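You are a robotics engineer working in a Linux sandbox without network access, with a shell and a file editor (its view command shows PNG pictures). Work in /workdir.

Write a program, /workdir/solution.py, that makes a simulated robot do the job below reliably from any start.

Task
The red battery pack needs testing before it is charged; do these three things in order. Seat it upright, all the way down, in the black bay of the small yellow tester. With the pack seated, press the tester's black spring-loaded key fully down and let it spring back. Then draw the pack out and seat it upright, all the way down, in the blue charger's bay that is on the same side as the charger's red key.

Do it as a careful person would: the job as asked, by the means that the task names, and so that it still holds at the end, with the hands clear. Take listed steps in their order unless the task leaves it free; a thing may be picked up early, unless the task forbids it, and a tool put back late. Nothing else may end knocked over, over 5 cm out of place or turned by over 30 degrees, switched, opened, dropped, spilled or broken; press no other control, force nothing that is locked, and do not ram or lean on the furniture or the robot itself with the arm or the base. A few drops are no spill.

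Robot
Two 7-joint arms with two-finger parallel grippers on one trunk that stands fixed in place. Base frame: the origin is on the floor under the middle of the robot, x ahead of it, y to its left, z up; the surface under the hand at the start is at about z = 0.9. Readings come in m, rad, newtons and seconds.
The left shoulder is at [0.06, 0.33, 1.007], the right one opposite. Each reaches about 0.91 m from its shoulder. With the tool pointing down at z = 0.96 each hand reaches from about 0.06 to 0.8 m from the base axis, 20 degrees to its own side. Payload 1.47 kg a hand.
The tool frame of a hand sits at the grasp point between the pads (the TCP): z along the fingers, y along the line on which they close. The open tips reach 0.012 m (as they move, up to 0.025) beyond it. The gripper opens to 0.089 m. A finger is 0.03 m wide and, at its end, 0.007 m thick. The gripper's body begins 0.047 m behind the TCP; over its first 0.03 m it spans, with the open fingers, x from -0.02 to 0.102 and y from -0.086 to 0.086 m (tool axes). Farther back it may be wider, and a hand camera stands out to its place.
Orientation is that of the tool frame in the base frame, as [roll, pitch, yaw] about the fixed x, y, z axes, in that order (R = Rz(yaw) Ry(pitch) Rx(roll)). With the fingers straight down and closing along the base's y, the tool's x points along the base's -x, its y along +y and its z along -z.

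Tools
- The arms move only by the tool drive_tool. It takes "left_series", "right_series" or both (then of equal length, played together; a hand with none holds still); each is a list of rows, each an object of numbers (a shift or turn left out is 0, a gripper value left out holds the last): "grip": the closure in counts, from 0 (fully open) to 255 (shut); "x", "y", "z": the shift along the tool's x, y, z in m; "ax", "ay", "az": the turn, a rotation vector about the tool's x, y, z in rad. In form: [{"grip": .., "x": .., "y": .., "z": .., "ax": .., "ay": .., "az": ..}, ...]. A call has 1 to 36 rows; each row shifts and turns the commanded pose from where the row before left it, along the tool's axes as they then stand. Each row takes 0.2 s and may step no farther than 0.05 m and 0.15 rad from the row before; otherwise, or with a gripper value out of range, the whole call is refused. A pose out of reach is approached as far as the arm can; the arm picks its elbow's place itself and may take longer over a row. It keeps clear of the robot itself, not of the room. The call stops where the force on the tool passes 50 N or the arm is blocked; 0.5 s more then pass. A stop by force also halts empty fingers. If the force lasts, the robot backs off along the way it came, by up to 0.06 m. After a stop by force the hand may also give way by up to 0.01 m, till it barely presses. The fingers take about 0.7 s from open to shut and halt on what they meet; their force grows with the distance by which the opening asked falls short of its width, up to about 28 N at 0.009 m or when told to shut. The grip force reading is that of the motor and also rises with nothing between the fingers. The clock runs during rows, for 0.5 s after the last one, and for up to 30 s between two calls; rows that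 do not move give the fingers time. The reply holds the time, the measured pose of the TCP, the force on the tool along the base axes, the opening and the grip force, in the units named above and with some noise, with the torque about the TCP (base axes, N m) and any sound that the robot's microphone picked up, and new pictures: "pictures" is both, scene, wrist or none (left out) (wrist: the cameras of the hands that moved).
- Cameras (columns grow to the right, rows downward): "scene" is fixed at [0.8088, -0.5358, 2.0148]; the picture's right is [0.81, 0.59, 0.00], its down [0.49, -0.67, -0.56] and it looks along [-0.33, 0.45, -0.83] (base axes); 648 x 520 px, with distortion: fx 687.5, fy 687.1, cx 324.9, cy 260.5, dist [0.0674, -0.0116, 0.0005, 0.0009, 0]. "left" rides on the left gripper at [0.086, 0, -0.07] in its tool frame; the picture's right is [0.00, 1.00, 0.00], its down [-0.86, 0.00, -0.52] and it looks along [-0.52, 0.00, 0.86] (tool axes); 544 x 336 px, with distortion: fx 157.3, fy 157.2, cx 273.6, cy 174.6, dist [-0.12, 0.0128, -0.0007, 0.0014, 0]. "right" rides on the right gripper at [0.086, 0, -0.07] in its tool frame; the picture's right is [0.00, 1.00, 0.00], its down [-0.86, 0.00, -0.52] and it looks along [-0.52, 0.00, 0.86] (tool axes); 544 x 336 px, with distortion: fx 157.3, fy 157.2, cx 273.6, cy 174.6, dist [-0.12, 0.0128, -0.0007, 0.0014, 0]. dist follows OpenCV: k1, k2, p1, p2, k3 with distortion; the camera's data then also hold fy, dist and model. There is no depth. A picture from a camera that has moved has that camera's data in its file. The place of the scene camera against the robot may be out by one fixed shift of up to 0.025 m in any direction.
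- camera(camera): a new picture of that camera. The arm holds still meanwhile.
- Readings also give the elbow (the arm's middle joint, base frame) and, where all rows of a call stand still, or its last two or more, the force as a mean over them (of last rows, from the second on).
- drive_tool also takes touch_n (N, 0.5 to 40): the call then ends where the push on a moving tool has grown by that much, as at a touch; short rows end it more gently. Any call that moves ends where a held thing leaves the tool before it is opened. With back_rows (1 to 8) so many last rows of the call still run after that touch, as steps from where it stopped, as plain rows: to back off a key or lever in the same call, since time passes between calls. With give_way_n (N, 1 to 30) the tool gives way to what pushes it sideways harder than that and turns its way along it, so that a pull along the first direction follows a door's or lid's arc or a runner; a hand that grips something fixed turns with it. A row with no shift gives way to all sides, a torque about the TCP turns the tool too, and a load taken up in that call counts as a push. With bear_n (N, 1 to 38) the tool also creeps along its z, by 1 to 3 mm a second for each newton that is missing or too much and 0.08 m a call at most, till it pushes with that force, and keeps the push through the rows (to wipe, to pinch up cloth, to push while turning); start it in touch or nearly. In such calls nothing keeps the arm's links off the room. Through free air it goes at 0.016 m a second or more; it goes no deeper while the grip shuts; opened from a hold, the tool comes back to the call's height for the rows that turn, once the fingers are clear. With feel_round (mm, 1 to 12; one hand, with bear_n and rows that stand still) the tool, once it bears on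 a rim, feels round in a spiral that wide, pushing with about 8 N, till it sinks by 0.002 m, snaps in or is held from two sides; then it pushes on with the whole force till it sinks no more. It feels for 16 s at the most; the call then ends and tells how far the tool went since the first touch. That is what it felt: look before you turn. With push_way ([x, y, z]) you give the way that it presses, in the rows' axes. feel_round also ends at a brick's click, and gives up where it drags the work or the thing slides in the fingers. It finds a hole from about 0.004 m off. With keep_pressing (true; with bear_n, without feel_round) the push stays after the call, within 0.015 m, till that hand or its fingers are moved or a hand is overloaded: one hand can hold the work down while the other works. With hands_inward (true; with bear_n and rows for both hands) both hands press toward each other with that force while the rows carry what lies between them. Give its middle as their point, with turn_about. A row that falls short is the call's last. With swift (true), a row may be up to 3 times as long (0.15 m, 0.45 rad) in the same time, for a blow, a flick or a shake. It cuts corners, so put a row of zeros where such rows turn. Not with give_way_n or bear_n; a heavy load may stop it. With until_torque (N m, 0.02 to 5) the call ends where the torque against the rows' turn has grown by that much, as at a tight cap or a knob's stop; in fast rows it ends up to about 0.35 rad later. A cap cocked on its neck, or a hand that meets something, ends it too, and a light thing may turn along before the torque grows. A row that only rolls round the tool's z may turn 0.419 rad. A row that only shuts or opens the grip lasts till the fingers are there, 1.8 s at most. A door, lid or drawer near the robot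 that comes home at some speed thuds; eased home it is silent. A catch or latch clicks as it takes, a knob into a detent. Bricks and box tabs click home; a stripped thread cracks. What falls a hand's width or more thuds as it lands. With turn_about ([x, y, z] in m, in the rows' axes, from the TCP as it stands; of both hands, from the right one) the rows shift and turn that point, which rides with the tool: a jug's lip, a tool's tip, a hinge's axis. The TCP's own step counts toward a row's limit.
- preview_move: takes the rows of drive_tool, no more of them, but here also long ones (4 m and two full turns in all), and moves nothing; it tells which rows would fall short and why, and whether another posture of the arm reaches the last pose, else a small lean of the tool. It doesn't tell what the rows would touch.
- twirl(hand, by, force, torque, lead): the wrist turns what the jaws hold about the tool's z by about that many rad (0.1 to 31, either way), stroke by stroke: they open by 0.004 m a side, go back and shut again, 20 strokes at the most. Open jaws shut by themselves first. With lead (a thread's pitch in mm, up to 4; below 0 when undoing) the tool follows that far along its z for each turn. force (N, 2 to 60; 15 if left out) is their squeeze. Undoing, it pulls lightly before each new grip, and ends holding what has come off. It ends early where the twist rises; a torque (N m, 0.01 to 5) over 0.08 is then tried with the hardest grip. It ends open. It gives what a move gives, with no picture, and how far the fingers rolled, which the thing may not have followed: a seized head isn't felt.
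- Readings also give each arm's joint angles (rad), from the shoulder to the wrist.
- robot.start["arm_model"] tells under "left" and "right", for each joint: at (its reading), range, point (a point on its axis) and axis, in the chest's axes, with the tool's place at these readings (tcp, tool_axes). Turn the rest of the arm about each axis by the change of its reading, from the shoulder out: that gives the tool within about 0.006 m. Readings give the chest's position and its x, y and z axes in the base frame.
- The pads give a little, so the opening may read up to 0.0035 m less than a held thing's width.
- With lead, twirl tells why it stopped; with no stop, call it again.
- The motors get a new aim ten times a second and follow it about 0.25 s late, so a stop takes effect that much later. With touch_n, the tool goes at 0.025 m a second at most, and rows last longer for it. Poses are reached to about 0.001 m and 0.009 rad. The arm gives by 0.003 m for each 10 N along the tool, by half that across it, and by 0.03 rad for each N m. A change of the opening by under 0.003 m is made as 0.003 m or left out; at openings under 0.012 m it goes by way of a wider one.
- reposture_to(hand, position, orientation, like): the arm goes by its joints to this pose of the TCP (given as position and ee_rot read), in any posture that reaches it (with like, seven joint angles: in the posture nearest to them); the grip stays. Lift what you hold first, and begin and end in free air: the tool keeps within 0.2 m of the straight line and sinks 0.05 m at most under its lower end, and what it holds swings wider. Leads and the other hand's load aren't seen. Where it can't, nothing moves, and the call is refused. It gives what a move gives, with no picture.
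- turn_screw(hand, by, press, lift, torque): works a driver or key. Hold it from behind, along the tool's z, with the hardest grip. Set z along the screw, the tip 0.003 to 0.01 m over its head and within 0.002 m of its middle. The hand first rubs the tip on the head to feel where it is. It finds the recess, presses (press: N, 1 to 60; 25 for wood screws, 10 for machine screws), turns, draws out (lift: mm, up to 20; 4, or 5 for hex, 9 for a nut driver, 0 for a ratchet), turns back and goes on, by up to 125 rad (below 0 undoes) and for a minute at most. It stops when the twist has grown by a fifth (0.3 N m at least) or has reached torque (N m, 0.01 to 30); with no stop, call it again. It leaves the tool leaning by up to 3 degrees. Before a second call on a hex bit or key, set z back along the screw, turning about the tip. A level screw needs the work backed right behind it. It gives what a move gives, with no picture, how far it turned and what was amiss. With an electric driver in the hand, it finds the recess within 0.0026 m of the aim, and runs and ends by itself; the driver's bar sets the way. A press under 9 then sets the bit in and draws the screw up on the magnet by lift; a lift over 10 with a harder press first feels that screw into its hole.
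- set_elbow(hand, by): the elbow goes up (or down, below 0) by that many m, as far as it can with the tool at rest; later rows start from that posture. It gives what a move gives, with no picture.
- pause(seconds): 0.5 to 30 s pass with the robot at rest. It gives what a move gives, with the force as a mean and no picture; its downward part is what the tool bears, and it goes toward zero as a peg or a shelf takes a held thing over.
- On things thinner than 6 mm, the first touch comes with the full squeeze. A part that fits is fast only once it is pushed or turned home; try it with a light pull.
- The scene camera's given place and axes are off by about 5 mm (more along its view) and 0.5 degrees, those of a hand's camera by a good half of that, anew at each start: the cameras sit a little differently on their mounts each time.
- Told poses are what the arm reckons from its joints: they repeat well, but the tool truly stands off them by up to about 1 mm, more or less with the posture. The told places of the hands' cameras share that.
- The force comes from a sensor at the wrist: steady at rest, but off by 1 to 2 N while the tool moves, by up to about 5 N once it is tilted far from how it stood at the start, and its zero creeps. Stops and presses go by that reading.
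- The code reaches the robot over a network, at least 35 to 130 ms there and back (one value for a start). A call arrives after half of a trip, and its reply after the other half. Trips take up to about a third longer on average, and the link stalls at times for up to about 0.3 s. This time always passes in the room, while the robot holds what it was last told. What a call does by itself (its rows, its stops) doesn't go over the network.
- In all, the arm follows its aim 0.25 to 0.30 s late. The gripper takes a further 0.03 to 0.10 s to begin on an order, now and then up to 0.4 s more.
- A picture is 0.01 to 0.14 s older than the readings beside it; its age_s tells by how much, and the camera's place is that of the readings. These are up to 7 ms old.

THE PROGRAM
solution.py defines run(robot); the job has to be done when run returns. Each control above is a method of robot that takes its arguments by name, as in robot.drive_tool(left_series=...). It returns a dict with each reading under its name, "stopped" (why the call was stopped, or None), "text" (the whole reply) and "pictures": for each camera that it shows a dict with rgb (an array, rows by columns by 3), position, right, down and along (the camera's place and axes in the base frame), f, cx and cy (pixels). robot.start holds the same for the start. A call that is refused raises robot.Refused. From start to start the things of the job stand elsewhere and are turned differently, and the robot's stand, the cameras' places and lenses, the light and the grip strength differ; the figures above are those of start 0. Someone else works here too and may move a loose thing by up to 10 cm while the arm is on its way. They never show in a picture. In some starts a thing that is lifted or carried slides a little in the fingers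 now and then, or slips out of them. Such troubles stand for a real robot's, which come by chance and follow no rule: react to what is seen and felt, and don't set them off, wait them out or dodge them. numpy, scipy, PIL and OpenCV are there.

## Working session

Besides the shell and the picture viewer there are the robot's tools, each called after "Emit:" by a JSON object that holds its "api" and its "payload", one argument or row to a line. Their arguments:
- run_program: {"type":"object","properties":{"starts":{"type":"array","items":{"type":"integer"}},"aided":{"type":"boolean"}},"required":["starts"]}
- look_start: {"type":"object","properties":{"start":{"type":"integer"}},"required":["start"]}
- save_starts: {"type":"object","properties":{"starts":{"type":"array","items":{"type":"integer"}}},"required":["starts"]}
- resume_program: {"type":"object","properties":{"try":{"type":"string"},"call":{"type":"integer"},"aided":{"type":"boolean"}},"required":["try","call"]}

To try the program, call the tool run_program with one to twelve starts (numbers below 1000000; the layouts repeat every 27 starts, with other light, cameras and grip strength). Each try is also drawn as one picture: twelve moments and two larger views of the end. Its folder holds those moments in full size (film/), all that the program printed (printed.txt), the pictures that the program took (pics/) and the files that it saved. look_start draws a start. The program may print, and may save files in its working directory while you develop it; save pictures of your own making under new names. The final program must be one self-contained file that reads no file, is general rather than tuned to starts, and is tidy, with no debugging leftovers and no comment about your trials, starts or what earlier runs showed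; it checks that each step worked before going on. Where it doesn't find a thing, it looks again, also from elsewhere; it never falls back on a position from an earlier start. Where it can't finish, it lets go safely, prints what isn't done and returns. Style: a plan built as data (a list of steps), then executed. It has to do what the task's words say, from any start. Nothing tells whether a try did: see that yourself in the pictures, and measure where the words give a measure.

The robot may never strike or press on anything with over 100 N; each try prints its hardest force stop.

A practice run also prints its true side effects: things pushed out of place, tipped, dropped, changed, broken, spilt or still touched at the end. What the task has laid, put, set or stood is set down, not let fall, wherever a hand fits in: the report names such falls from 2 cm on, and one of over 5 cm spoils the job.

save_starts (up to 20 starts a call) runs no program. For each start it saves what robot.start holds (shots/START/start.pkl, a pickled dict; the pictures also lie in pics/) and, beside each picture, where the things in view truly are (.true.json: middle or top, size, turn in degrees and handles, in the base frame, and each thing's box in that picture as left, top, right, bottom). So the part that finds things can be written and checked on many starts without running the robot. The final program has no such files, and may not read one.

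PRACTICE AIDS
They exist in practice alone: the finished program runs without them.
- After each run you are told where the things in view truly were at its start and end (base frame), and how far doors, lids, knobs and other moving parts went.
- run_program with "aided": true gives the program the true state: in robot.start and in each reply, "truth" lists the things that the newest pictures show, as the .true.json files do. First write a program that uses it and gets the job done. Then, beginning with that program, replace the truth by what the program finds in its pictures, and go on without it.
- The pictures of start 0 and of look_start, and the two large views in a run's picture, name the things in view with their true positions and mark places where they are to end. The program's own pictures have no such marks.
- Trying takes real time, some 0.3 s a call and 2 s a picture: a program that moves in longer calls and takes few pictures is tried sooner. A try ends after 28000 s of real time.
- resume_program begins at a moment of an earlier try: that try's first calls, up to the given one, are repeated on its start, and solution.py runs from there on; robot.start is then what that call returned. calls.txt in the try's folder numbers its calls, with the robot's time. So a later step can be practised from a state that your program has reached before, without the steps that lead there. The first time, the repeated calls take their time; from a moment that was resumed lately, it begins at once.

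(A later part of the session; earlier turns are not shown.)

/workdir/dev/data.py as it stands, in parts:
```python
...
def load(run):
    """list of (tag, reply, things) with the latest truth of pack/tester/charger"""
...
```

```bash
cd /workdir && ls -la runs/013_start8; cat runs/013_start8/printed.txt; tail -4 runs/013_start8/notes.txt | cut -c1-200; tail -3 runs/013_start8/calls.txt; free -m; du -sh runs; df -h /workdir | tail -1; python3 - <<'P'
import pickle
log=pickle.load(open('runs/013_start9/log2.pkl','rb')); last=None
for i,(n,kw,r,w) in enumerate(log):
    if isinstance(r,dict):
        t=[x['centre'] for x in r.get('truth',[]) if x['name']=='insulating tape']
        if t and t!=last: print(i+1,r['time'],w,t,[(x['centre'],x['tilt']) for x in r['truth'] if x['name']=='battery pack'],r.get('heard')); last=t
P
```

```text
total 1504
drwxr-xr-x  4 agent agent    4096 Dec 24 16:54 .
drwxr-xr-x 60 agent agent    4096 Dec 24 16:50 ..
-rw-r--r--  1 agent agent    2162 Jan  1  1970 calls.txt
drwxr-xr-x  2 agent agent    4096 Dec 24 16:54 film
-rw-r--r--  1 agent agent 1434633 Jan  1  1970 film.png
-rw-r--r--  1 agent agent   10022 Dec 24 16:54 notes.txt
drwxr-xr-x  2 agent agent    4096 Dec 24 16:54 pics
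-rw-r--r--  1 agent agent     172 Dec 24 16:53 printed.txt
-rw-r--r--  1 agent agent   62154 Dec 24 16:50 solution.py
practice drop take>rise>move 1 0.49
Setback (seat the pack in the tester): the pack has slipped out
Setback (seat the pack in the tester): the pack had to be set down anew
[98 160.5] survey>look_round>grip r [ 579.5 -119.4 1149.6] F [-0.6, -2.4, -0.6] w 0.0887 q7 0.557  
[99 161.5] survey>look_round>look l [ 580.2  120.3 1149. ] F [1.9, -0.1, 0.5] w 0.0887 q7 0.574  
[100 162.6] survey>look_round>look r [ 579.5 -119.4 1149.5] F [-0.5, -2.4, -0.8] w 0.0887 q7 0.557  
[100 162.6]     search tester True [0.84 0.23 0.19] [ 6.152e+02 -9.000e-01  9.001e+02] -0.5 lean 0.0  
97 160.5 s drive_tool
98 161.5 s drive_tool
99 162.6 s drive_tool
               total        used        free      shared  buff/cache   available
Mem:            3984         350        3444          13         415        3634
Swap:              0           0           0
3.5G	runs
/dev/vda        252G  5.0G   77G   7% /
1 0.0  [[0.575, 0.1, 0.909]] [([0.419, -0.138, 0.932], 0), ([0.5, -0.12, 0.932], 0)] None
90 124.5 seat>fetch>take_for_seating>take>rise>move [[0.493, 0.067, 0.909]] [([0.549, 0.117, 0.91], 90)] None
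```

```bash
cd /workdir && grep -B3 "row 20.*left the tool" runs/013_start11/notes.txt | grep -v route | cut -c1-200; grep "search pack" runs/013_start11/notes.txt | cut -c1-150 | awk 'NR>3 && NR<24'; echo; grep -A1 -B3 "take>feel" runs/013_start6/notes.txt | sed -n 11,18p | cut -c1-200;  grep "search pack" runs/013_start6/notes.txt | cut -c1-150
```

```text
[129 185.2] seat>fetch>set_down>lay_down>look_at_hold>look l [ 360.   -10.  1064.5] F [0.2, 0.2, -0.6] w 0.064 q7 2.435  
[129 185.2]     track_held pack True [0.96 0.96 0.96] [ 360.    -9.  1044.9] -0.2 lean 90.0  slid [ 0.3 -0.  -0. ] ('TRUE', [0.36, -0.009, 1.045], -91.0, 90)
[131 186.4] seat>fetch>set_down>lay_down>fly l [ 359.4  -11.8 1065.5] F [0.1, 0.5, -0.6] w 0.064 q7 2.452  
[132 190.7] seat>fetch>set_down>lay_down>feel>move l [359.6 -10.4 971.3] F [0.2, 0.7, 0.2] w 0.0 q7 2.456  stopped in row 20 (left hand): the held thing left the tool; the comma
--
[562 759.1] seat>fetch>set_down>rise>move l [ 684.7   35.8 1065.6] F [0.6, 0.3, -1.2] w 0.064 q7 -0.328  
[563 760.1] seat>fetch>set_down>look_at_hold>look l [ 684.6   35.7 1065.4] F [0.6, 0.3, -1.3] w 0.064 q7 -0.328  
[563 760.1]     track_held pack True [0.87 0.87 0.87] [ 685.1   35.4 1049.9] -124.0 lean 89.9  slid [-0.8 -0.  -0. ] ('TRUE', [0.686, 0.034, 1.051], 146.0, 90)
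[566 766.9] seat>fetch>set_down>lay_down>fly l [ 359.7   -9.4 1065.8] F [0.0, 0.3, -0.6] w 0.0 q7 2.475 thud stopped in row 20 (left hand): the held thing left the tool; the comma
[150 211.9]     search pack True [0.84 0.84 0.82] [360.9  11.5 916.3] 122.2 lean 90.0   ('TRUE', [0.363, 0.011, 0.917], 171.0, 90)
[157 230.5]     search pack True [0.84 0.83 0.83] [362.2  11.4 917.3] 110.7 lean 90.0   ('TRUE', [0.363, 0.011, 0.917], 171.0, 90)
[200 303.2]     search pack True [0.94 0.94 0.93] [390.   -8.7 932. ] -179.8 lean 0.0   ('TRUE', [0.39, -0.009, 0.932], -89.0, 0)
[249 369.2]     search pack True [0.81 0.81 0.8 ] [686.1  34.7 916.2] -93.2 lean 90.0   ('TRUE', [0.686, 0.035, 0.917], -98.0, 90)
[260 386.0]     search pack True [0.81 0.81 0.81] [686.   35.1 916. ] -103.4 lean 90.0   ('TRUE', [0.686, 0.035, 0.917], -98.0, 90)
[296 416.5]     search pack True [0.84 0.84 0.83] [686.2  34.5 916.5] -90.7 lean 90.0   ('TRUE', [0.686, 0.035, 0.917], -98.0, 90)
[307 433.7]     search pack True [0.83 0.82 0.82] [686.1  34.8 916.3] -111.4 lean 90.0   ('TRUE', [0.686, 0.035, 0.917], -98.0, 90)
[341 467.4]     search pack True [0.81 0.8  0.8 ] [686.1  34.6 916.2] -54.8 lean 90.0   ('TRUE', [0.686, 0.035, 0.917], -98.0, 90)
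[352 484.1]     search pack True [0.8  0.79 0.79] [686.   34.9 916.1] -91.6 lean 90.0   ('TRUE', [0.686, 0.035, 0.917], -98.0, 90)
[374 520.5]     search pack True [0.8 0.8 0.8] [686.1  34.7 916.1] -95.3 lean 90.0   ('TRUE', [0.686, 0.035, 0.917], -98.0, 90)
[385 536.8]     search pack True [0.81 0.8  0.8 ] [686.   35.1 915.9] -107.1 lean 90.0   ('TRUE', [0.686, 0.035, 0.917], -98.0, 90)
[417 569.7]     search pack True [0.8  0.8  0.79] [686.4  34.7 916.5] -50.8 lean 90.0   ('TRUE', [0.686, 0.035, 0.917], -98.0, 90)
[428 586.0]     search pack True [0.79 0.79 0.79] [686.1  34.9 916.2] -84.2 lean 90.0   ('TRUE', [0.686, 0.035, 0.917], -98.0, 90)
[458 618.3]     search pack True [0.79 0.78 0.78] [686.3  34.5 916.4] -33.8 lean 90.0   ('TRUE', [0.686, 0.035, 0.917], -98.0, 90)
[469 633.8]     search pack True [0.79 0.78 0.78] [686.1  34.9 916.2] -78.4 lean 90.0   ('TRUE', [0.686, 0.035, 0.917], -98.0, 90)
[491 668.6]     search pack True [0.8  0.8  0.79] [686.1  34.9 916. ] -88.8 lean 90.0   ('TRUE', [0.686, 0.035, 0.917], -98.0, 90)
[502 685.2]     search pack True [0.8  0.8  0.79] [686.1  35.1 915.8] -94.7 lean 90.0   ('TRUE', [0.686, 0.035, 0.917], -98.0, 90)
[530 716.5]     search pack True [0.81 0.81 0.8 ] [686.   34.7 916. ] -72.5 lean 90.0   ('TRUE', [0.686, 0.035, 0.917], -98.0, 90)
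[541 733.3]     search pack True [0.81 0.8  0.8 ] [685.8  35.  915.7] -98.8 lean 90.0   ('TRUE', [0.686, 0.035, 0.917], -98.0, 90)
[586 789.2]     search pack True [0.83 0.82 0.82] [ 381.4 -109.8  909.8] -9.6 lean 90.0   ('TRUE', [0.382, -0.11, 0.91], -99.0, 90)

[65 98.5] seat>fetch>take_for_seating>take>look_at>look l [578.4  61.7 993.7] F [0.2, 0.0, 0.2] w 0.0484 q7 0.869  
--
[102 148.1] seat>fetch>take_for_seating>take>look_at>look l [ 566.    74.1 1064.4] F [0.3, -0.1, -0.2] w 0.0484 q7 0.646  
[102 148.1]     track pack True [0.97] [573.   67.8 978.5] -2.9 lean 19.6 ASKEW  ('TRUE', [0.573, 0.068, 0.979], -93.0, 19)
[103 149.1] seat>fetch>take_for_seating>take>move l [ 564.8   74.1 1064.4] F [0.3, -0.2, 0.2] w 0.0484 q7 0.648  
[104 151.3] seat>fetch>take_for_seating>take>feel>move l [ 565.4   74.5 1037.7] F [-0.1, 0.1, -0.1] w 0.0484 q7 0.689  stopped in row 8 (left hand): the force on the tool changed by as much
[105 152.0] clear_hands l [ 565.2   74.2 1037.4] F [0.2, 0.2, 0.0] w 0.0484 q7 0.691  
--
[9 17.8]     search pack True [0.8  0.78 0.7 ] [301.3  33.3 931.8] 158.9 lean 0.0   ('TRUE', [0.301, 0.034, 0.932], -112.0, 0)
[89 127.8]     search pack True [0.91 0.9  0.9 ] [573.1  67.7 978.1] 176.7 lean 19.6 ASKEW  ('TRUE', [0.573, 0.068, 0.979], -93.0, 19)
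[96 139.2]     search pack True [0.9  0.9  0.87] [573.1  67.7 978.6] 177.1 lean 19.8 ASKEW  ('TRUE', [0.573, 0.068, 0.979], -93.0, 19)
[122 169.1]     search pack True [0.88 0.88 0.87] [577.8  62.1 968.5] 178.5 lean 0.0   ('TRUE', [0.578, 0.062, 0.969], -90.0, 0)
```

```bash
cd /workdir && ls && wc -l src/*.py && cat build.sh && cat src/00_head.py src/10_geometry.py src/20_things.py src/30_pictures.py
```

```text
build.sh
dev
pics
runs
shots
solution.py
src
start0
   15 src/00_head.py
  122 src/10_geometry.py
   50 src/20_things.py
  194 src/30_pictures.py
  105 src/40_search.py
  107 src/50_arms.py
   83 src/60_grasps.py
  117 src/70_eyes.py
  370 src/80_worker.py
   36 src/90_plan.py
 1199 total
#!/bin/bash
# build.sh [dev [hookfile]] : concatenates src into solution.py
cd /workdir
python3 - "$@" <<'P'
import glob,sys
parts=[open(f).read().strip('\n') for f in sorted(glob.glob('src/*.py'))]
s=parts[0]+'\n\n'+'\n\n\n'.join(parts[1:])+'\n'
if len(sys.argv)>2: s+=open(sys.argv[2]).read()
if len(sys.argv)>1: s+=open('dev/tail.py').read()
compile(s,'solution.py','exec'); open('solution.py','w').write(s); print(len(s.splitlines()),'lines')
P
"""Test the red battery pack in the yellow tester, then seat it in the blue charger.

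The things are found by fitting simple solid models to the cameras' pictures, and the hand cameras
are trued up on their own finger pads. PLAN, at the end, lists the steps. Each step looks before it
acts and checks its result; after a setback the pack is made safe and the step begins anew.
"""

import contextlib
import functools
import itertools
from collections import namedtuple

import cv2
import numpy as np
from scipy.spatial.transform import Rotation
# ---------------------------------------------------------------- geometry

MM = 0.001
DEG = np.pi / 180
UP = np.array([0.0, 0.0, 1.0])


def unit(vector):
    return vector / np.maximum(np.linalg.norm(vector, axis=-1, keepdims=True), 1e-12)


def turn(rotvec):
    return Rotation.from_rotvec(np.array(rotvec, float)).as_matrix()


def frame(position=(0, 0, 0), axes=None):
    """A pose as a 4 x 4 matrix."""
    pose = np.eye(4)
    pose[:3, 3] = position
    if axes is not None:
        pose[:3, :3] = axes
    return pose


def inverse(pose):
    return frame(-pose[:3, :3].T @ pose[:3, 3], pose[:3, :3].T)


def apply(pose, points):
    return np.asarray(points) @ pose[:3, :3].T + pose[:3, 3]


def shifted(pose, shift):
    return frame(pose[:3, 3] + shift, pose[:3, :3])


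def raised(pose, height):
    return shifted(pose, height * UP)


def at_least(pose, level):
    """The pose, raised to that level if it lies under it."""
    return raised(pose, max(0.0, level - pose[2, 3]))


def nudged(pose, step):
    """The pose after a shift and a turn (six numbers) in its own axes."""
    return pose @ frame(step[:3], turn(step[3:]))


def step_between(first, second):
    change = inverse(first) @ second
    return np.r_[change[:3, 3], Rotation.from_matrix(change[:3, :3]).as_rotvec()]


def distance(first, second):
    return float(np.linalg.norm(first[:3, 3] - second[:3, 3]))


def angle(first, second):
    return float(np.linalg.norm(step_between(first, second)[3:]))


def standing(position, heading):
    return frame(position, turn(heading * UP))


def heading_of(pose):
    return float(np.arctan2(-pose[0, 1], pose[1, 1]))


def wrapped(radians):
    return (radians + np.pi) % (2 * np.pi) - np.pi


def lean_of(pose):
    return float(np.arccos(np.clip(pose[2, 2], -1, 1)))


def tool_axes(heading, tilt):
    """Fingers tilted from straight down toward the heading, with the camera on the upper side."""
    return turn(heading * UP) @ turn([0, -tilt, 0]) @ np.diag([1.0, -1.0, -1.0])


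QUARTER_TURNS = [frame(axes=np.rint(axes)) for axes in Rotation.create_group("O").as_matrix()]


class Block:
    """A box with rounded upright edges and rounded ends (foot, top); its measures are given in mm."""

    def __init__(self, centre, size, colour=None, corner=0.0, ends=(0.0, 0.0)):
        self.centre = np.array(centre, float) * MM
        self.half = np.array(size, float) * MM / 2
        self.colour = colour
        around = np.linspace(0, np.pi / 2, 5 if corner else 1)
        x, y, z = np.array(size, float) / 2
        quarter = [(x - corner + (corner - end * (1 - np.cos(b))) * np.cos(a),
                    y - corner + (corner - end * (1 - np.cos(b))) * np.sin(a),
                    way * (z - end * (1 - np.sin(b))))
                   for way, end in zip((-1, 1), ends) for a in around
                   for b in np.linspace(0, np.pi / 2, 3 if end else 1)]
        mirrors = np.array([(1, 1, 1), (-1, 1, 1), (1, -1, 1), (-1, -1, 1)])
        self.vertices = self.centre + (mirrors[:, None] * np.array(quarter)).reshape(-1, 3) * MM

    def gap(self, points):
        """How far the points lie outside (below zero: inside)."""
        over = np.abs(points - self.centre) - self.half
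        return np.linalg.norm(np.maximum(over, 0), axis=-1) + np.minimum(over.max(axis=-1), 0)

    def hides(self, eye, points, margin):
        """Whether the block, grown by the margin, stands between the eye and each point."""
        way = points - eye
        way = np.where(np.abs(way) < 1e-9, 1e-9, way)
        low = (self.centre - self.half - margin - eye) / way
        high = (self.centre + self.half + margin - eye) / way
        enter, leave = np.minimum(low, high).max(axis=-1), np.maximum(low, high).min(axis=-1)
        return (enter < leave) & (enter < 1) & (leave > 0)

    def points(self, spacing, inset=0.0):
        """A lattice that fills the block up to the inset."""
        ticks = [np.linspace(-h, h, int(np.ceil(2 * h / spacing)) + 1) for h in np.maximum(self.half - inset, 0)]
        return self.centre + np.stack(np.meshgrid(*ticks), axis=-1).reshape(-1, 3)
# ---------------------------------------------------------------- the things and the hand
# A shape is a list of blocks. The devices have their origin on the bench under their middle, x from
# their front to their back and z up. The pack has its origin at its middle, the face with its lamp
# toward -x and so its plus pole toward +y, like the bays.

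BENCH_Z = 0.9
BAY_DEPTH = 21 * MM
FREE = (100, 100, 100, 60, 60, 60)
RESTING = (100, 100, 0.7, 0.1, 0.1, 100)
ASKEW = (5, 5, 5, 3, 3, 3)
PACK = Block((0, 0, 0), (19, 32.8, 64), "red", 1.5, (1, 1))
TESTER_BAY = Block((14, 12, 45.5), (29, 44.4, 25), "dark", 3.7, (0, 3.2))
TESTER_KEY = Block((-18, -22, 35), (12.4, 12.4, 4), "dark", 6.2, (0, 1))
CHARGER_BAYS = [Block((8, y, 55.5), (29, 44.4, 25), "dark", 3.7, (0, 3.2)) for y in (-26, 26)]
SHAPES = {
    "pack": [PACK],
    "tester": [Block((0, 0, 33), (70.2, 75.7, 0), "yellow"), Block((0, 0, 16.5), (70, 76, 33)), TESTER_BAY, TESTER_KEY],
    "charger": [Block((0, 0, 43), (79.5, 107.3, 0), "blue"), Block((0, 0, 21.5), (80, 108, 43)), *CHARGER_BAYS,
                *(Block((-42, y, 21), (8, 14, 14)) for y in (-34, 34))],   # room for its key, on either side
}

OPEN_PADS = [Block((0.3, side * 48.3, -8.3), (29.8, 8, 37.4), "dark", 1, (0, 1)) for side in (-1, 1)]
PAD_BACKS = [Block((0, side * 57, -18), (31, 20, 42)) for side in (-1, 1)]


def hand_blocks(opening):
    """The hand in its tool frame, with the fingers this far apart."""
    half = opening / MM / 2
    back = 13 * max(0.0, (half - 12) / 32.5) ** 2
    knuckle = 52 + 0.77 * half
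    blocks = [Block((0, 0, -63), (50, 104, 34)), Block((0, 0, -170), (78, 104, 180)),
              Block((-44, 0, -100), (26, 36, 42)), Block((91, 0, -82), (46, 42, 46))]
    for side in (-1, 1):
        blocks += [Block((0, side * (half + 3.3), 5 - back), (31, 6.6, 40)),
                   Block((0, side * (half + 9.8), -1 - back), (17, 6.6, 36)),
                   Block((0, side * (half * 0.85 + 13), -32 - back / 2), (27, 24, 34 - back)),
                   Block((0, side * (half + 20 + knuckle) / 2, -50 - back), (13, knuckle - half - 20, 42 + back))]
    return blocks


class Thing:
    """A shape or a camera. Its pose is in the base frame, or in the tool frame of the hand that it rides with,
    and may differ from the first guess by about `spread` (mm and degrees, in its own axes)."""

    def __init__(self, blocks, guess, spread=FREE, hand=None):
        self.blocks, self.spread, self.hand = blocks, spread, hand
        self.guess = self.pose = guess

    def lowest(self):
        return min(apply(self.pose, block.vertices)[:, 2].min() for block in self.blocks)
# ---------------------------------------------------------------- pictures

BENCH_HUE = np.array([0.37, -0.50])


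def ramp(value, zero, one):
    return np.clip((value - zero) / (one - zero), 0, 1)


def colour_maps(rgb):
    """How much each pixel looks like each colour, with the bench's brown as the reference."""
    soft = cv2.GaussianBlur(rgb, (0, 0), 0.6) + 8
    hue = np.log(soft[..., [0, 2]] / soft[..., 1:2])
    cast, level = np.zeros(2), 100.0
    for reach in (0.2, 0.08):
        brown = (np.linalg.norm(hue - BENCH_HUE - cast, axis=-1) < reach) & (soft[..., 1] > 45)
        if brown.mean() > 0.03:
            cast, level = np.median(hue[brown], axis=0) - BENCH_HUE, np.median(soft[brown][:, 1])
    red, blue = np.moveaxis(hue - cast, -1, 0)
    light = soft.max(axis=-1) / level
    maps = {
        "red": ramp(red, 0.45, 0.65) * ramp(red + blue, 0.0, 0.25) * ramp(red + blue, 1.1, 0.8),
        "yellow": ramp(red + blue, -0.2, -0.4) * ramp(red, 0.0, 0.12),
        "blue": ramp(blue - red, 0.0, 0.16) * ramp(red, -0.55, -0.35),
        "dark": ramp(light, 1.2, 0.8) * ramp(blue - red, 0.25, 0.05) * ramp(blue - red, -0.7, -0.45),
        "bench": ramp(np.abs(red + blue + 0.13), 0.2, 0.1) * ramp(blue - red, -0.55, -0.7) * ramp(light, 0.4, 0.6),
        "mat": ramp(red, -0.55, -0.7),
    }
    maps = {name: image.astype(np.float32) for name, image in maps.items()}
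    maps["red"] = cv2.morphologyEx(maps["red"], cv2.MORPH_CLOSE, np.ones((7, 7)))   # print counts as red
    return maps


def sample(image, pixels):
    """The image's values at these (column, row) places; zero outside it."""
    flat = np.nan_to_num(pixels.reshape(-1, 2), nan=-9.0).clip(-9, 9999).astype(np.float32)
    values = [cv2.remap(image, part[None, :, 0], part[None, :, 1], cv2.INTER_LINEAR)[0]
              for part in np.array_split(flat, len(flat) // 30000 + 1)]
    return np.concatenate(values).reshape(pixels.shape[:-1] + image.shape[2:])


def camera_of(picture, hand=None, tool=None):
    """The camera that took the picture, as a thing whose true place is still to be fitted."""
    axes = np.column_stack([picture["right"], picture["down"], picture["along"]])
    told = frame(picture["position"], Rotation.from_matrix(axes).as_matrix())
    if hand:
        return Thing([], inverse(tool) @ told, (3, 3, 5, 0.25, 0.25, 0.25), hand)
    return Thing([], told, (15, 15, 15, 0.5, 0.5, 0.5))


class View:
    """One picture, with its camera and with the hands as they stood."""

    def __init__(self, picture, camera, tools, openings):
        self.camera, self.tools = camera, tools
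        self.rgb = np.asarray(picture["rgb"], np.float32)
        self.maps = colour_maps(self.rgb)
        self.focal = np.array([picture["f"], picture.get("fy", picture["f"])])
        self.middle = np.array([picture["cx"], picture["cy"]])
        self.lens = np.array(picture.get("dist", np.zeros(5)), float)
        self.hands = [Thing(hand_blocks(openings[side]), frame(), hand=side) for side in tools]

    @property
    def pose(self):
        return self.place(self.camera)

    def place(self, thing):
        return self.tools[thing.hand] @ thing.pose if thing.hand else thing.pose

    def pixels(self, local):
        """Where points given in the camera's axes show; NaN far outside the lens's field."""
        depth = np.maximum(local[..., 2], 1e-4)
        x, y = local[..., 0] / depth, local[..., 1] / depth
        r2 = x * x + y * y
        k1, k2, p1, p2, k3 = self.lens
        scale = np.where(r2 < 5, 1 + r2 * (k1 + r2 * (k2 + r2 * k3)), np.nan)
        bent = np.stack([x * scale + 2 * p1 * x * y + p2 * (r2 + 2 * x * x),
                         y * scale + p1 * (r2 + 2 * y * y) + 2 * p2 * x * y], axis=-1)
        return bent * self.focal + self.middle

    def project(self, points):
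        return self.pixels(apply(inverse(self.pose), points))

    def shows(self, points, covers, border=4):
        """Whether each point is in the picture and clear of the covering things."""
        pixels = np.nan_to_num(self.project(points), nan=-9.0)
        seen = ((pixels > border) & (pixels < np.array(self.rgb.shape[1::-1]) - 1 - border)).all(axis=-1)
        for cover in covers:
            back = inverse(self.place(cover))
            eye, local = apply(back, self.pose[:3, 3]), apply(back, points)
            for block in cover.blocks:
                if block.gap(eye) > 12 * MM:
                    seen &= ~block.hides(eye, local, 1.5 * MM)
        return seen

    def outline(self, block, pose):
        """Points round a block's silhouette: in the thing's frame, as pixels, and their outward normals."""
        to_camera = inverse(self.pose) @ pose
        local = apply(to_camera, block.vertices)
        if local[:, 2].min() < 0.02:
            return np.zeros((0, 3)), np.zeros((0, 2)), np.zeros((0, 2))
        flat = local[:, :2] / local[:, 2:] * self.focal
        ring = cv2.convexHull(flat.astype(np.float32), returnPoints=False)[:, 0]
        ring = np.r_[ring, ring[0]]
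        run = np.r_[0, np.cumsum(np.linalg.norm(np.diff(flat[ring], axis=0), axis=1))]
        at = np.linspace(0, run[-1], int(np.clip(run[-1] / 2, 12, 160)), endpoint=False)
        points, ahead = (np.column_stack([np.interp(s, run, column) for column in block.vertices[ring].T])
                         for s in (at, at + 0.05))
        pixels = self.pixels(apply(to_camera, points))
        along = unit(self.pixels(apply(to_camera, ahead)) - pixels)
        return points, pixels, np.column_stack([along[:, 1], -along[:, 0]])

    def crossings(self, colour, pixels, normals, reach):
        """How far along each normal the colour ends, to a fraction of a pixel, and whether it clearly does."""
        def profile(image, offsets):
            return sample(image, pixels[:, None] + offsets[..., None] * normals[:, None])

        ticks = np.arange(-reach - 2.5, reach + 2.6, 0.5)
        share, colours = (cv2.blur(profile(image, ticks[None]), (5, 1)) for image in (self.maps[colour], self.rgb))
        jump = np.linalg.norm(colours[:, 2:-8] - colours[:, 8:-2], axis=2)
        score = jump * share[:, 2:-8] * (1 - 0.9 * share[:, 8:-2])
        best = (score * (1 - 0.3 * np.abs(ticks[5:-5]) / reach)).argmax(axis=1)
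        offsets, sharp = ticks[5:-5][best], score[np.arange(len(best)), best] > 12
        window = np.arange(-2.25, 2.3, 0.5)
        for _ in range(2):
            colours = profile(self.rgb, offsets[:, None] + window)
            outer = colours[:, -2:].mean(axis=1)
            contrast = colours[:, :2].mean(axis=1) - outer
            strength = (contrast ** 2).sum(axis=1) + 1e-6
            inside = ((colours - outer[:, None]) * contrast[:, None]).sum(axis=2) / strength[:, None]
            offsets = offsets + np.clip(inside.clip(-0.2, 1.2).sum(axis=1) * 0.5 - 2.5, -1, 1)
        return offsets, sharp & (strength > 20 ** 2)


class Sighting:
    """The edges of one thing as found in one view."""

    def __init__(self, view, thing, covers):
        self.view, self.thing, self.covers = view, thing, covers
        self.expected = 0
        self.points, self.pixels, self.normals = np.zeros((0, 3)), np.zeros((0, 2)), np.zeros((0, 2))

    def trace(self, reach):
        """Look for each edge within `reach` pixels of where the thing's pose puts it."""
        view, thing = self.view, self.thing
        pose, found, self.expected = view.place(thing), [np.zeros((0, 7))], 0
        for block in (b for b in thing.blocks if b.colour):
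            points, pixels, normals = view.outline(block, pose)
            rest = [b for b in thing.blocks if b is not block and b.colour and b.half[2] > 0]
            covers = [Thing(rest, thing.pose, hand=thing.hand), *self.covers]
            keep = view.shows(apply(pose, points), covers, reach + 4)
            if keep.any():
                self.expected += keep.sum()
                points, pixels, normals = points[keep], pixels[keep], normals[keep]
                offsets, sharp = view.crossings(block.colour, pixels, normals, reach)
                found.append(np.column_stack([points, pixels + offsets[:, None] * normals, normals])[sharp])
        self.points, self.pixels, self.normals = np.split(np.vstack(found), [3, 5], axis=1)

    def misses(self):
        """By how many pixels the thing overlaps each edge, and how a nudge of thing or camera changes that."""
        to_camera = inverse(self.view.pose) @ self.view.place(self.thing)
        local = apply(to_camera, self.points)
        misses = [np.nan_to_num(((self.view.pixels(local + shift) - self.pixels) * self.normals).sum(axis=1), nan=50)
                  for shift in np.vstack([np.zeros(3), 1e-5 * np.eye(3)])]
        slope = (np.column_stack(misses[1:]) - misses[0][:, None]) / 1e-5
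        own = slope @ to_camera[:3, :3]
        return misses[0], {self.thing: np.hstack([own, np.cross(self.points, own)]),
                           self.view.camera: -np.hstack([slope, np.cross(local, slope)])}


def agreement(sightings):
    """The share of the expected edges that lie where the poses put them; little in view counts against it."""
    hits = sum(ramp(np.abs(sighting.misses()[0]), 1.8, 0.7).sum() for sighting in sightings)
    return hits / max(sum(sighting.expected for sighting in sightings), 30)


def fit(sightings, free, reaches=(8, 6, 4, 2.5, 2)):
    """Move the free things till the outlines lie on the edges in the pictures; returns their agreement."""
    stiffness = np.concatenate([thing.spread * np.repeat([MM, DEG], 3) for thing in free]) ** -2.0
    for reach in reaches:
        for sighting in sightings:
            sighting.trace(reach)
        for softness in (reach / 2, reach / 3, reach / 4):
            matrix = np.diag(stiffness)
            pull = stiffness * np.concatenate([step_between(thing.guess, thing.pose) for thing in free])
            for sighting in sightings:
                misses, slopes = sighting.misses()
                slope = np.hstack([slopes.get(thing, np.zeros((len(misses), 6))) for thing in free])
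                weighted = slope.T / (1 + (misses / softness) ** 2) / max(1.0, softness) ** 2
                matrix += weighted @ slope
                pull += weighted @ misses
            for thing, step in zip(free, np.linalg.solve(matrix, -pull).reshape(-1, 6)):
                thing.pose = nudged(thing.pose, step)
    return agreement(sightings)
```

```bash
cd /workdir && cat src/40_search.py src/50_arms.py
```

```text
# ---------------------------------------------------------------- searching the bench

CELL = 5 * MM
GRID_CORNER = np.array([0.15, -0.55, BENCH_Z + CELL / 2])
GRID_SHAPE = (171, 221, 24)
GRID = (GRID_CORNER + CELL * np.stack(np.indices(GRID_SHAPE), axis=-1)).astype(np.float32)


def look_up(volume, points):
    cells = np.rint((points - GRID_CORNER) / CELL).astype(int)
    inside = ((cells >= 0) & (cells < GRID_SHAPE)).all(axis=-1)
    return volume[tuple(np.moveaxis(cells * inside[..., None], -1, 0))] * inside


def probes_of(blocks):
    """For each colour, points of the shape that show in it from any side above."""
    probes = {}
    for block in (b for b in blocks if b.colour):
        points = block.points(12 * MM, 3 * MM)
        for other in (b for b in blocks if b.colour not in (None, block.colour) and b.centre[2] > block.centre[2]):
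            points = points[other.gap(points) > 5 * MM]
        probes[block.colour] = np.vstack([probes.get(block.colour, np.zeros((0, 3))), points])
    return probes


def likely_poses(name, views, count):
    """Distinct poses in which the thing would have its colours in all the views, the best first."""
    probes = probes_of(SHAPES[name])
    tints = {colour: np.zeros(GRID_SHAPE, np.float32) for colour in probes}
    for view in views:
        pixels = view.project(GRID)
        for colour, tint in tints.items():
            tint += sample(view.maps[colour], pixels) / len(views)

    def likeness(places, axes):
        return np.prod([look_up(tints[colour], places[:, None] + points @ axes.T).mean(axis=1)
                        for colour, points in probes.items()], axis=0)

    headings = [turn(heading * DEG * UP) for heading in range(0, 360, 15)]
    if name == "pack":
        places = GRID.reshape(-1, 3)[np.argpartition(-tints["red"].ravel(), 2500)[:2500]]
        turns = headings[:12] + [axes @ turn(np.array(axis) * lean * DEG) for axis in ((1, 0, 0), (0, 1, 0))
                                 for lean in (90, 60, 30) for axes in headings[:12 if lean == 90 else 24]]
    else:
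        places = GRID[:, :, 0].reshape(-1, 3) - CELL / 2 * UP
        places = places[np.argpartition(-likeness(places, np.eye(3)), 1000)[:1000]]
        turns = headings
    scores = np.array([likeness(places, axes) for axes in turns])
    poses = []
    while len(poses) < count and scores.max() > 0.05:
        best_turn, best_place = np.unravel_index(scores.argmax(), scores.shape)
        poses.append(frame(places[best_place], turns[best_turn]))
        alike = [np.trace(axes.T @ turns[best_turn]) > 1 + 2 * np.cos(40 * DEG) for axes in turns]
        scores[np.ix_(alike, np.linalg.norm(places - places[best_place], axis=1) < 30 * MM)] = 0
    return poses


def aim_scene_camera(view, things):
    """Shift the scene camera so that the things, whose places are known, show in their colours."""
    shifts = np.array(list(itertools.product(np.arange(-40, 41, 3) * MM, repeat=2)))
    shifts = np.column_stack([shifts, np.zeros(len(shifts))])
    score = 0
    for thing in things:
        for colour, points in probes_of(thing.blocks).items():
            local = apply(inverse(view.camera.guess) @ view.place(thing), points)
            score += sample(view.maps[colour], view.pixels(local - shifts[:, None])).mean(axis=1)
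    view.camera.pose = view.camera.guess @ frame(shifts[score.argmax()])


def clutter_heights(views, things):
    """For each column of the grid, how high something unknown may stand there: as high as no view sees past it."""
    clear = np.zeros(GRID_SHAPE, bool)
    for view in views:
        bare = cv2.erode(cv2.medianBlur(np.maximum(view.maps["bench"], view.maps["mat"]), 5), np.ones((2, 2)))
        clear |= sample(bare, view.project(GRID)) > 0.5
    front_edge = np.argmax(clear[:, :, 0].mean(axis=1) > 0.6)
    clear[:front_edge + 1] = True
    for thing in things:
        for block in thing.blocks:
            clear[(block.gap(apply(inverse(thing.pose), GRID)) < 7 * MM).any(axis=2)] = True
    return BENCH_Z + CELL * np.cumprod(~clear, axis=2).sum(axis=2)


def read_label(view, pose):
    """The pack's pose, turned so that its slot is at the top and its lamp in front; None if the view can't tell."""
    if apply(inverse(pose), view.pose[:3, 3])[0] > 0:
        pose = pose @ standing((0, 0, 0), np.pi)
    strip = Block((-9.5, 0, 23.5), (0, 17, 3)).points(1 * MM)
    ends = [pose, pose @ frame(axes=turn([np.pi, 0, 0]))]
    colours = [sample(view.rgb, view.project(apply(end, strip))) for end in ends]
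    darkest = [np.percentile(colour[:, 0], 25) for colour in colours]
    top = int(np.argmin(darkest))
    if not view.shows(apply(ends[top], strip), view.hands).all() or darkest[top] > 0.75 * darkest[1 - top]:
        return None
    lit = np.percentile(colours[top][:, 1], 95) > 2 * np.percentile(colours[top][:, 1], 50) + 40
    return ends[top] if lit else ends[top] @ standing((0, 0, 0), np.pi)


def red_key_bay(views, charger):
    """The charger's bay on the side of its red key; None if the views don't show the key."""
    red = []
    for bay in CHARGER_BAYS:
        front = apply(charger.pose, Block((-41, 28 * np.sign(bay.centre[1]), 22), (0, 42, 26)).points(2 * MM))
        red.append(max(sample(view.maps["red"], view.project(front)).mean() for view in views))
    return CHARGER_BAYS[int(np.argmax(red))] if max(red) > 0.03 + 3 * min(red) else None
# ---------------------------------------------------------------- moving the arms

SIDES = {"left": 1, "right": -1}
ROWS_PER_CALL = 36
FULLY_OPEN = 89 * MM


class Setback(Exception):
    """Something did not go as it should."""


def leg(start, goal, stride, sweep=0.12, swivel=None):
    """Poses on the straight way to the goal; `swivel` is the turn about the vertical, the short one by default."""
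    if swivel is None:
        swivel = wrapped(heading_of(goal) - heading_of(start))
    rest = step_between(standing((0, 0, 0), swivel) @ start, goal)[3:]
    count = int(np.ceil(max(distance(start, goal) / stride, (abs(swivel) + np.linalg.norm(rest)) / sweep, 1)))
    return [frame(start[:3, 3] + share * (goal - start)[:3, 3],
                  turn(share * swivel * UP) @ start[:3, :3] @ turn(share * rest))
            for share in np.arange(1, count + 1) / count]


def rows_along(poses):
    return [dict(zip(("x", "y", "z", "ax", "ay", "az"), map(float, step_between(first, second))))
            for first, second in zip(poses, poses[1:])]


class Arms:
    """The readings of the two arms and their moves, which raise a Setback where they don't come off."""

    def __init__(self, robot):
        self.robot = robot
        self.readings = dict(robot.start)

    def tool(self, side):
        axes = Rotation.from_euler("xyz", self.readings[f"{side}_ee_rot"]).as_matrix()
        return frame(self.readings[f"{side}_position"], axes)

    def opening(self, side):
        return self.readings[f"{side}_gripper_width"]

    def push(self, side):
        """The upward force on the tool."""
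        return self.readings[f"{side}_contact_force"][2]

    def order(self, control, **arguments):
        """Call one of the robot's controls; only a touch that was asked for may end it early."""
        try:
            reply = control(**arguments)
        except self.robot.Refused as refusal:
            raise Setback(str(refusal)) from refusal
        self.readings.update(reply)
        if reply.get("stopped") and "as much as was asked" not in reply["stopped"]:
            raise Setback(reply["stopped"])
        return reply

    def play(self, side, rows, **options):
        for first in range(0, len(rows), ROWS_PER_CALL):
            series = {f"{side}_series": rows[first:first + ROWS_PER_CALL]}
            reply = self.order(self.robot.drive_tool, **series, **options)
            if reply["stopped"]:
                break
        return reply

    def route(self, side, level, goal, then=()):
        """The way up to the level and across to over the goal, if the arm can follow it and go on through `then`."""
        here = self.tool(side)
        start, end = at_least(here, level), at_least(goal, level)
        model = self.robot.start["arm_model"][side]
        wrist = self.readings[f"{side}_joint angles"][-1] * -np.sign(np.dot(model["axis"][-1], model["tool_axes"][2]))
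        short = wrapped(heading_of(end) - heading_of(start))
        for swivel in sorted((short, short - np.copysign(2 * np.pi, short)), key=lambda way: abs(wrist + way)):
            sketch = [here, *leg(start, end, 0.15, 0.4, swivel), *then]
            if "short" not in self.order(self.robot.preview_move, **{f"{side}_series": rows_along(sketch)})["text"]:
                return [here, *leg(here, start, 20 * MM), *leg(start, end, 30 * MM, swivel=swivel)]
        return None

    def fly(self, side, level, goal, then=()):
        """Go to over the goal, no lower than the level."""
        poses = self.route(side, level, goal, then)
        if poses is None:
            raise Setback(f"the {side} arm finds no way there")
        self.play(side, rows_along(poses))

    def reposture(self, side, goal):
        orientation = Rotation.from_matrix(goal[:3, :3]).as_euler("xyz")
        self.order(self.robot.reposture_to, hand=side, position=goal[:3, 3].tolist(), orientation=orientation.tolist())

    def move(self, side, goal, stride=20 * MM, **options):
        here = self.tool(side)
        return self.play(side, rows_along([here, *leg(here, goal, stride, 0.05)]), **options)

    def feel(self, side, goal, touch=4.0, stride=5 * MM):
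        """Go straight and gently toward the goal; whether something was met on the way."""
        return bool(self.move(side, goal, stride, touch_n=touch)["stopped"])

    def settle(self, side, goal, point=(0, 0, 0)):
        """Correct the tool till this point of it stands right over where the goal has it; whether something was met."""
        for _ in range(4):
            if np.linalg.norm((apply(goal, point) - apply(self.tool(side), point))[:2]) < 0.35 * MM:
                break
            if self.feel(side, goal, stride=2 * MM):
                return True
        return False

    def grip(self, side, opening):
        self.play(side, [{"grip": int(np.clip(255 * (1 - opening / FULLY_OPEN), 0, 255))}])
```

```bash
cd /workdir && cat src/60_grasps.py src/70_eyes.py
```

```text
# ---------------------------------------------------------------- grasps and resting places

PAD = Block((0, 0, 5), (31, 0, 40))   # the face of a shut pad, in the tool frame
GRIP_DEPTH = 12 * MM                  # of the pads' middle under the pack's top
FINGER_ROOM = 8 * MM                  # between each open pad and the pack
STEEPEST = 63 * DEG                   # the most that the fingers lean from straight down
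HANDY_PLACE = np.array([0.38, 0.0, BENCH_Z])   # where both arms work well

Grasp = namedtuple("Grasp", "tool width opening")   # the tool in the pack's frame; the pads' gap when shut and open


def half_size(attitude):
    """The pack's half measures along the axes of an attitude (one of QUARTER_TURNS, in the pack's frame)."""
    return np.abs(attitude[:3, :3]).T @ PACK.half


def grasp_of(attitude, tilt, ahead=0.0, room=FINGER_ROOM):
    """The grasp from above, for a pack that has the attitude's z upward, closing along the attitude's y."""
    half, axes = half_size(attitude), tool_axes(0, tilt)
    pad_drop = PAD.half @ np.abs(axes[2])
    middle = np.array([ahead, 0, max(half[2] - GRIP_DEPTH, pad_drop + 4.5 * MM - half[2])])
    return Grasp(attitude @ frame(middle - axes @ PAD.centre, axes), 2 * half[1], 2 * (half[1] + room))


def held_pack(side, in_tool):
    """The pack as it lies once the pads have squared and centred it."""
    closing = np.abs(in_tool[1, :3]).argmax()
    axis = in_tool[:3, closing] * np.sign(in_tool[1, closing])
    pose = frame(in_tool[:3, 3] * (1, 0, 1), turn(np.cross(axis, (0, 1, 0))) @ in_tool[:3, :3])
    along = np.arange(3) == closing
    return Thing([PACK], pose, (*np.where(along, 0.3, (5, 5, 20)), *np.where(along, 3, 0.3)), side)


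@functools.lru_cache(maxsize=64)
def hand_points(opening):
    return np.vstack([block.points(12 * MM) for block in hand_blocks(opening)])


def resting_attitudes(tool_in_pack, opening, gap):
    """The ways to set down a pack so held, with this gap under the hand; the most nearly upright first."""
    ways = []
    for attitude in QUARTER_TURNS:
        tool = inverse(attitude) @ tool_in_pack
        if tool[1, 1] < -0.9 and lean_of(tool) > np.pi - STEEPEST:
            if apply(tool, hand_points(opening))[:, 2].min() + half_size(attitude)[2] > gap:
                ways.append(attitude)
    return sorted(ways, key=lambda attitude: -attitude[2, 2])


def rescue_grasps(pose):
    """Grasps for a pack in any pose: first the firm and easy ones with which it can be stood upright."""
    tops = [attitude for attitude in QUARTER_TURNS if (pose @ attitude)[2, 2] > 0.6]
    ranked = []
    for attitude, tilt, ahead, room in itertools.product(tops, (-45, -35, -20, 0, 10, 20, 35, 45, 55),
                                                         range(-21, 22, 7), (FINGER_ROOM, FINGER_ROOM / 2)):
        grasp = grasp_of(attitude, tilt * DEG, ahead * MM, room)
        contact = apply(grasp.tool, PAD.points(1 * MM))
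        contact = contact[PACK.gap(contact) < 0]
        lean = np.pi - lean_of(pose @ grasp.tool)
        rests = resting_attitudes(grasp.tool, grasp.opening, 4 * MM)
        if rests and lean < STEEPEST and len(contact) > 130:
            lever = np.linalg.norm((pose[:3, :3] @ contact.mean(axis=0))[:2])
            firmness = min(len(contact), 400) / 400 - 20 * lever - 10 * abs(grasp.width - 0.03)
            ranked.append((10 * rests[0][2, 2] + firmness + 100 * room - 0.5 * lean - 0.2 * (tilt < 0), grasp))
    return [grasp for _, grasp in sorted(ranked, key=lambda entry: -entry[0])]


def clearance(points, things, heights):
    """The least gap between the points and the known things, or what may stand on the bench."""
    ground = look_up(np.broadcast_to(heights[..., None], GRID_SHAPE), points * (1, 1, 0) + GRID_CORNER * UP)
    gaps = [(points[:, 2] - np.maximum(ground, BENCH_Z)).min()]
    gaps += [block.gap(apply(inverse(thing.pose), points)).min() for thing in things for block in thing.blocks]
    return min(gaps)


def open_spots(views):
    """Places on the bare bench, the handiest of those with plenty of room first."""
    ground = GRID[:, :, 0] - CELL / 2 * UP
    bare = [sample(cv2.blur(view.maps["bench"], (3, 3)), view.project(ground)) > 0.6 for view in views]
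    room = CELL * np.max([cv2.distanceTransform(image.astype(np.uint8), cv2.DIST_L2, 5) for image in bare], axis=0)
    spots, room = ground[::6, ::6].reshape(-1, 3), room[::6, ::6].ravel()
    order = np.argsort(0.15 * np.linalg.norm(spots - HANDY_PLACE, axis=1) - np.minimum(room, 0.1))
    return spots[order][room[order] > 40 * MM]
# ---------------------------------------------------------------- keeping track of the things

SURE = 0.55            # the least agreement with the pictures at which a pose is believed
LIKELY = 0.35          # what will do for a thing that other views bear out, or whose colours nothing else has
SEAT_SLACK = 9 * MM    # how far from its seat a seated pack may seem to be; one on the rim is twice as far


def seat_in(device, bay):
    """The pose of the pack when it is all the way down in this bay."""
    return device.pose @ frame(bay.centre + (bay.half[2] - BAY_DEPTH + PACK.half[2]) * UP)


class Eyes:
    """Takes pictures and keeps the poses of the cameras and the things in step with them."""

    def __init__(self, arms):
        self.arms = arms
        pictures = arms.robot.start["pictures"]
        self.cameras = {side: camera_of(pictures[side], side, arms.tool(side)) for side in SIDES}
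        self.cameras["scene"] = camera_of(pictures["scene"])
        self.first_views = self.views_of(pictures)
        self.things, self.pads = {}, {}

    def views_of(self, pictures):
        tools = {side: self.arms.tool(side) for side in SIDES}
        openings = {side: self.arms.opening(side) for side in SIDES}
        return [View(pictures[name], camera, tools, openings)
                for name, camera in self.cameras.items() if name in pictures]

    def look(self, side, scene=False):
        """The view of this hand's camera once the arm is at rest, and after it that of the scene camera."""
        reply = self.arms.play(side, [{}, {}], pictures="both" if scene else "wrist")
        return self.views_of({name: reply["pictures"][name] for name in [side] + ["scene"] * scene})

    def sightings(self, name, thing, views):
        others = [other for key, other in self.things.items() if key != name]
        return [Sighting(view, thing, others + ([] if thing.hand and thing.hand == view.camera.hand else view.hands))
                for view in views]

    def true_up_on_pads(self, view):
        """Fit a hand camera to the open pads in its view, if they show clearly."""
        side, before = view.camera.hand, view.camera.pose
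        pads = Sighting(view, Thing(OPEN_PADS, frame(), hand=side), [Thing(PAD_BACKS, frame(), hand=side)])
        if fit([pads], [view.camera], (14, 10, 6, 3, 2)) >= SURE:
            self.pads[side] = pads
        else:
            view.camera.pose = before

    def true_up_on_things(self, views):
        """Fit the cameras and the things together; the scene camera is first aimed at the things."""
        def all_sightings(some):
            return [sighting for name, thing in self.things.items() for sighting in self.sightings(name, thing, some)]

        scenes = [view for view in views if not view.camera.hand]
        aim_scene_camera(scenes[0], self.things.values())
        fit(all_sightings(scenes), [self.cameras["scene"]], (4, 3, 2))
        fit([*self.pads.values(), *all_sightings(views)], [*self.cameras.values(), *self.things.values()], (3, 2, 2))

    def seats(self):
        return [seat_in(self.things[name], bay) for name, bays in (("tester", [TESTER_BAY]), ("charger", CHARGER_BAYS))
                if name in self.things for bay in bays]

    def search(self, name, views):
        """Find the thing anywhere on the bench; whether it was."""
        def score(trial):
            agreed = fit(self.sightings(name, trial, views), [trial], (5, 4, 3, 2))
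            return agreed * (trial.lowest() > BENCH_Z - 8 * MM)

        if name == "pack":
            trials = [Thing([PACK], pose) for pose in likely_poses(name, views, 12) + self.seats()]
        else:
            trials = [Thing(SHAPES[name], pose, RESTING) for pose in likely_poses(name, views, 5)]
        scores = [score(trial) for trial in trials]
        if max(scores, default=0) < (SURE if name == "pack" else LIKELY):
            return False
        found = trials[int(np.argmax(scores))]
        if name == "pack":
            square = self.pack_at_rest(found.pose)
            found = square if score(square) > max(scores) - 0.15 else Thing([PACK], found.pose, ASKEW)
        self.things[name] = found
        return True

    def pack_at_rest(self, pose):
        """The free pack at about that pose, but resting squarely on the bench or in a bay."""
        attitude = max(QUARTER_TURNS, key=lambda attitude: (pose @ attitude)[2, 2])
        levels = [seat[2, 3] for seat in self.seats() if distance(seat, pose) < SEAT_SLACK]
        level = max(levels, default=BENCH_Z + half_size(attitude)[2])
        spread = np.reshape(RESTING, (2, 3)) @ np.abs(attitude[:3, :3]).T
        square = standing([*pose[:2, 3], level], heading_of(pose @ attitude)) @ inverse(attitude)
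        return Thing([PACK], square, tuple(spread.ravel()))

    def track(self, name, views, others=()):
        """Refine the pose of a thing that is still about where it was; whether it is. Other views may help."""
        thing = self.things[name]
        before = thing.pose
        sightings = self.sightings(name, thing, [*views, *others])
        fit(sightings, [thing], (6, 4, 3, 2))
        if agreement(sightings[:len(views)]) < (LIKELY if others else SURE):
            thing.pose = before
            return False
        return True

    def track_held(self, views):
        """Find how the pack now lies between the pads, where it may have slid and swung; whether it shows clearly."""
        pack = self.things["pack"]
        down = -views[0].tools[pack.hand][2, :3]
        trials, scores = [], []
        for slide, swing in ((0, 0), (8, 0), (16, 0), (24, 0), (32, 0), (24, 14), (24, -14)):
            trial = Thing([PACK], pack.guess, pack.spread, pack.hand)
            trial.pose = frame(axes=turn([0, swing * DEG, 0])) @ shifted(pack.guess, slide * MM * down)
            agreed = fit(self.sightings("pack", trial, views), [trial], (6, 4, 3, 2))
            slid, swung = abs((trial.pose - pack.guess)[:3, 3] @ down) / MM, angle(pack.guess, trial.pose) / DEG
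            trials.append(trial)
            scores.append(agreed - 0.002 * slid - 0.02 * (swung / (3 + 0.4 * slid)) ** 2)   # it swings only as it slides
        if max(scores) >= 0.45:
            pack.pose = trials[int(np.argmax(scores))].pose
        return max(scores) >= 0.45
```

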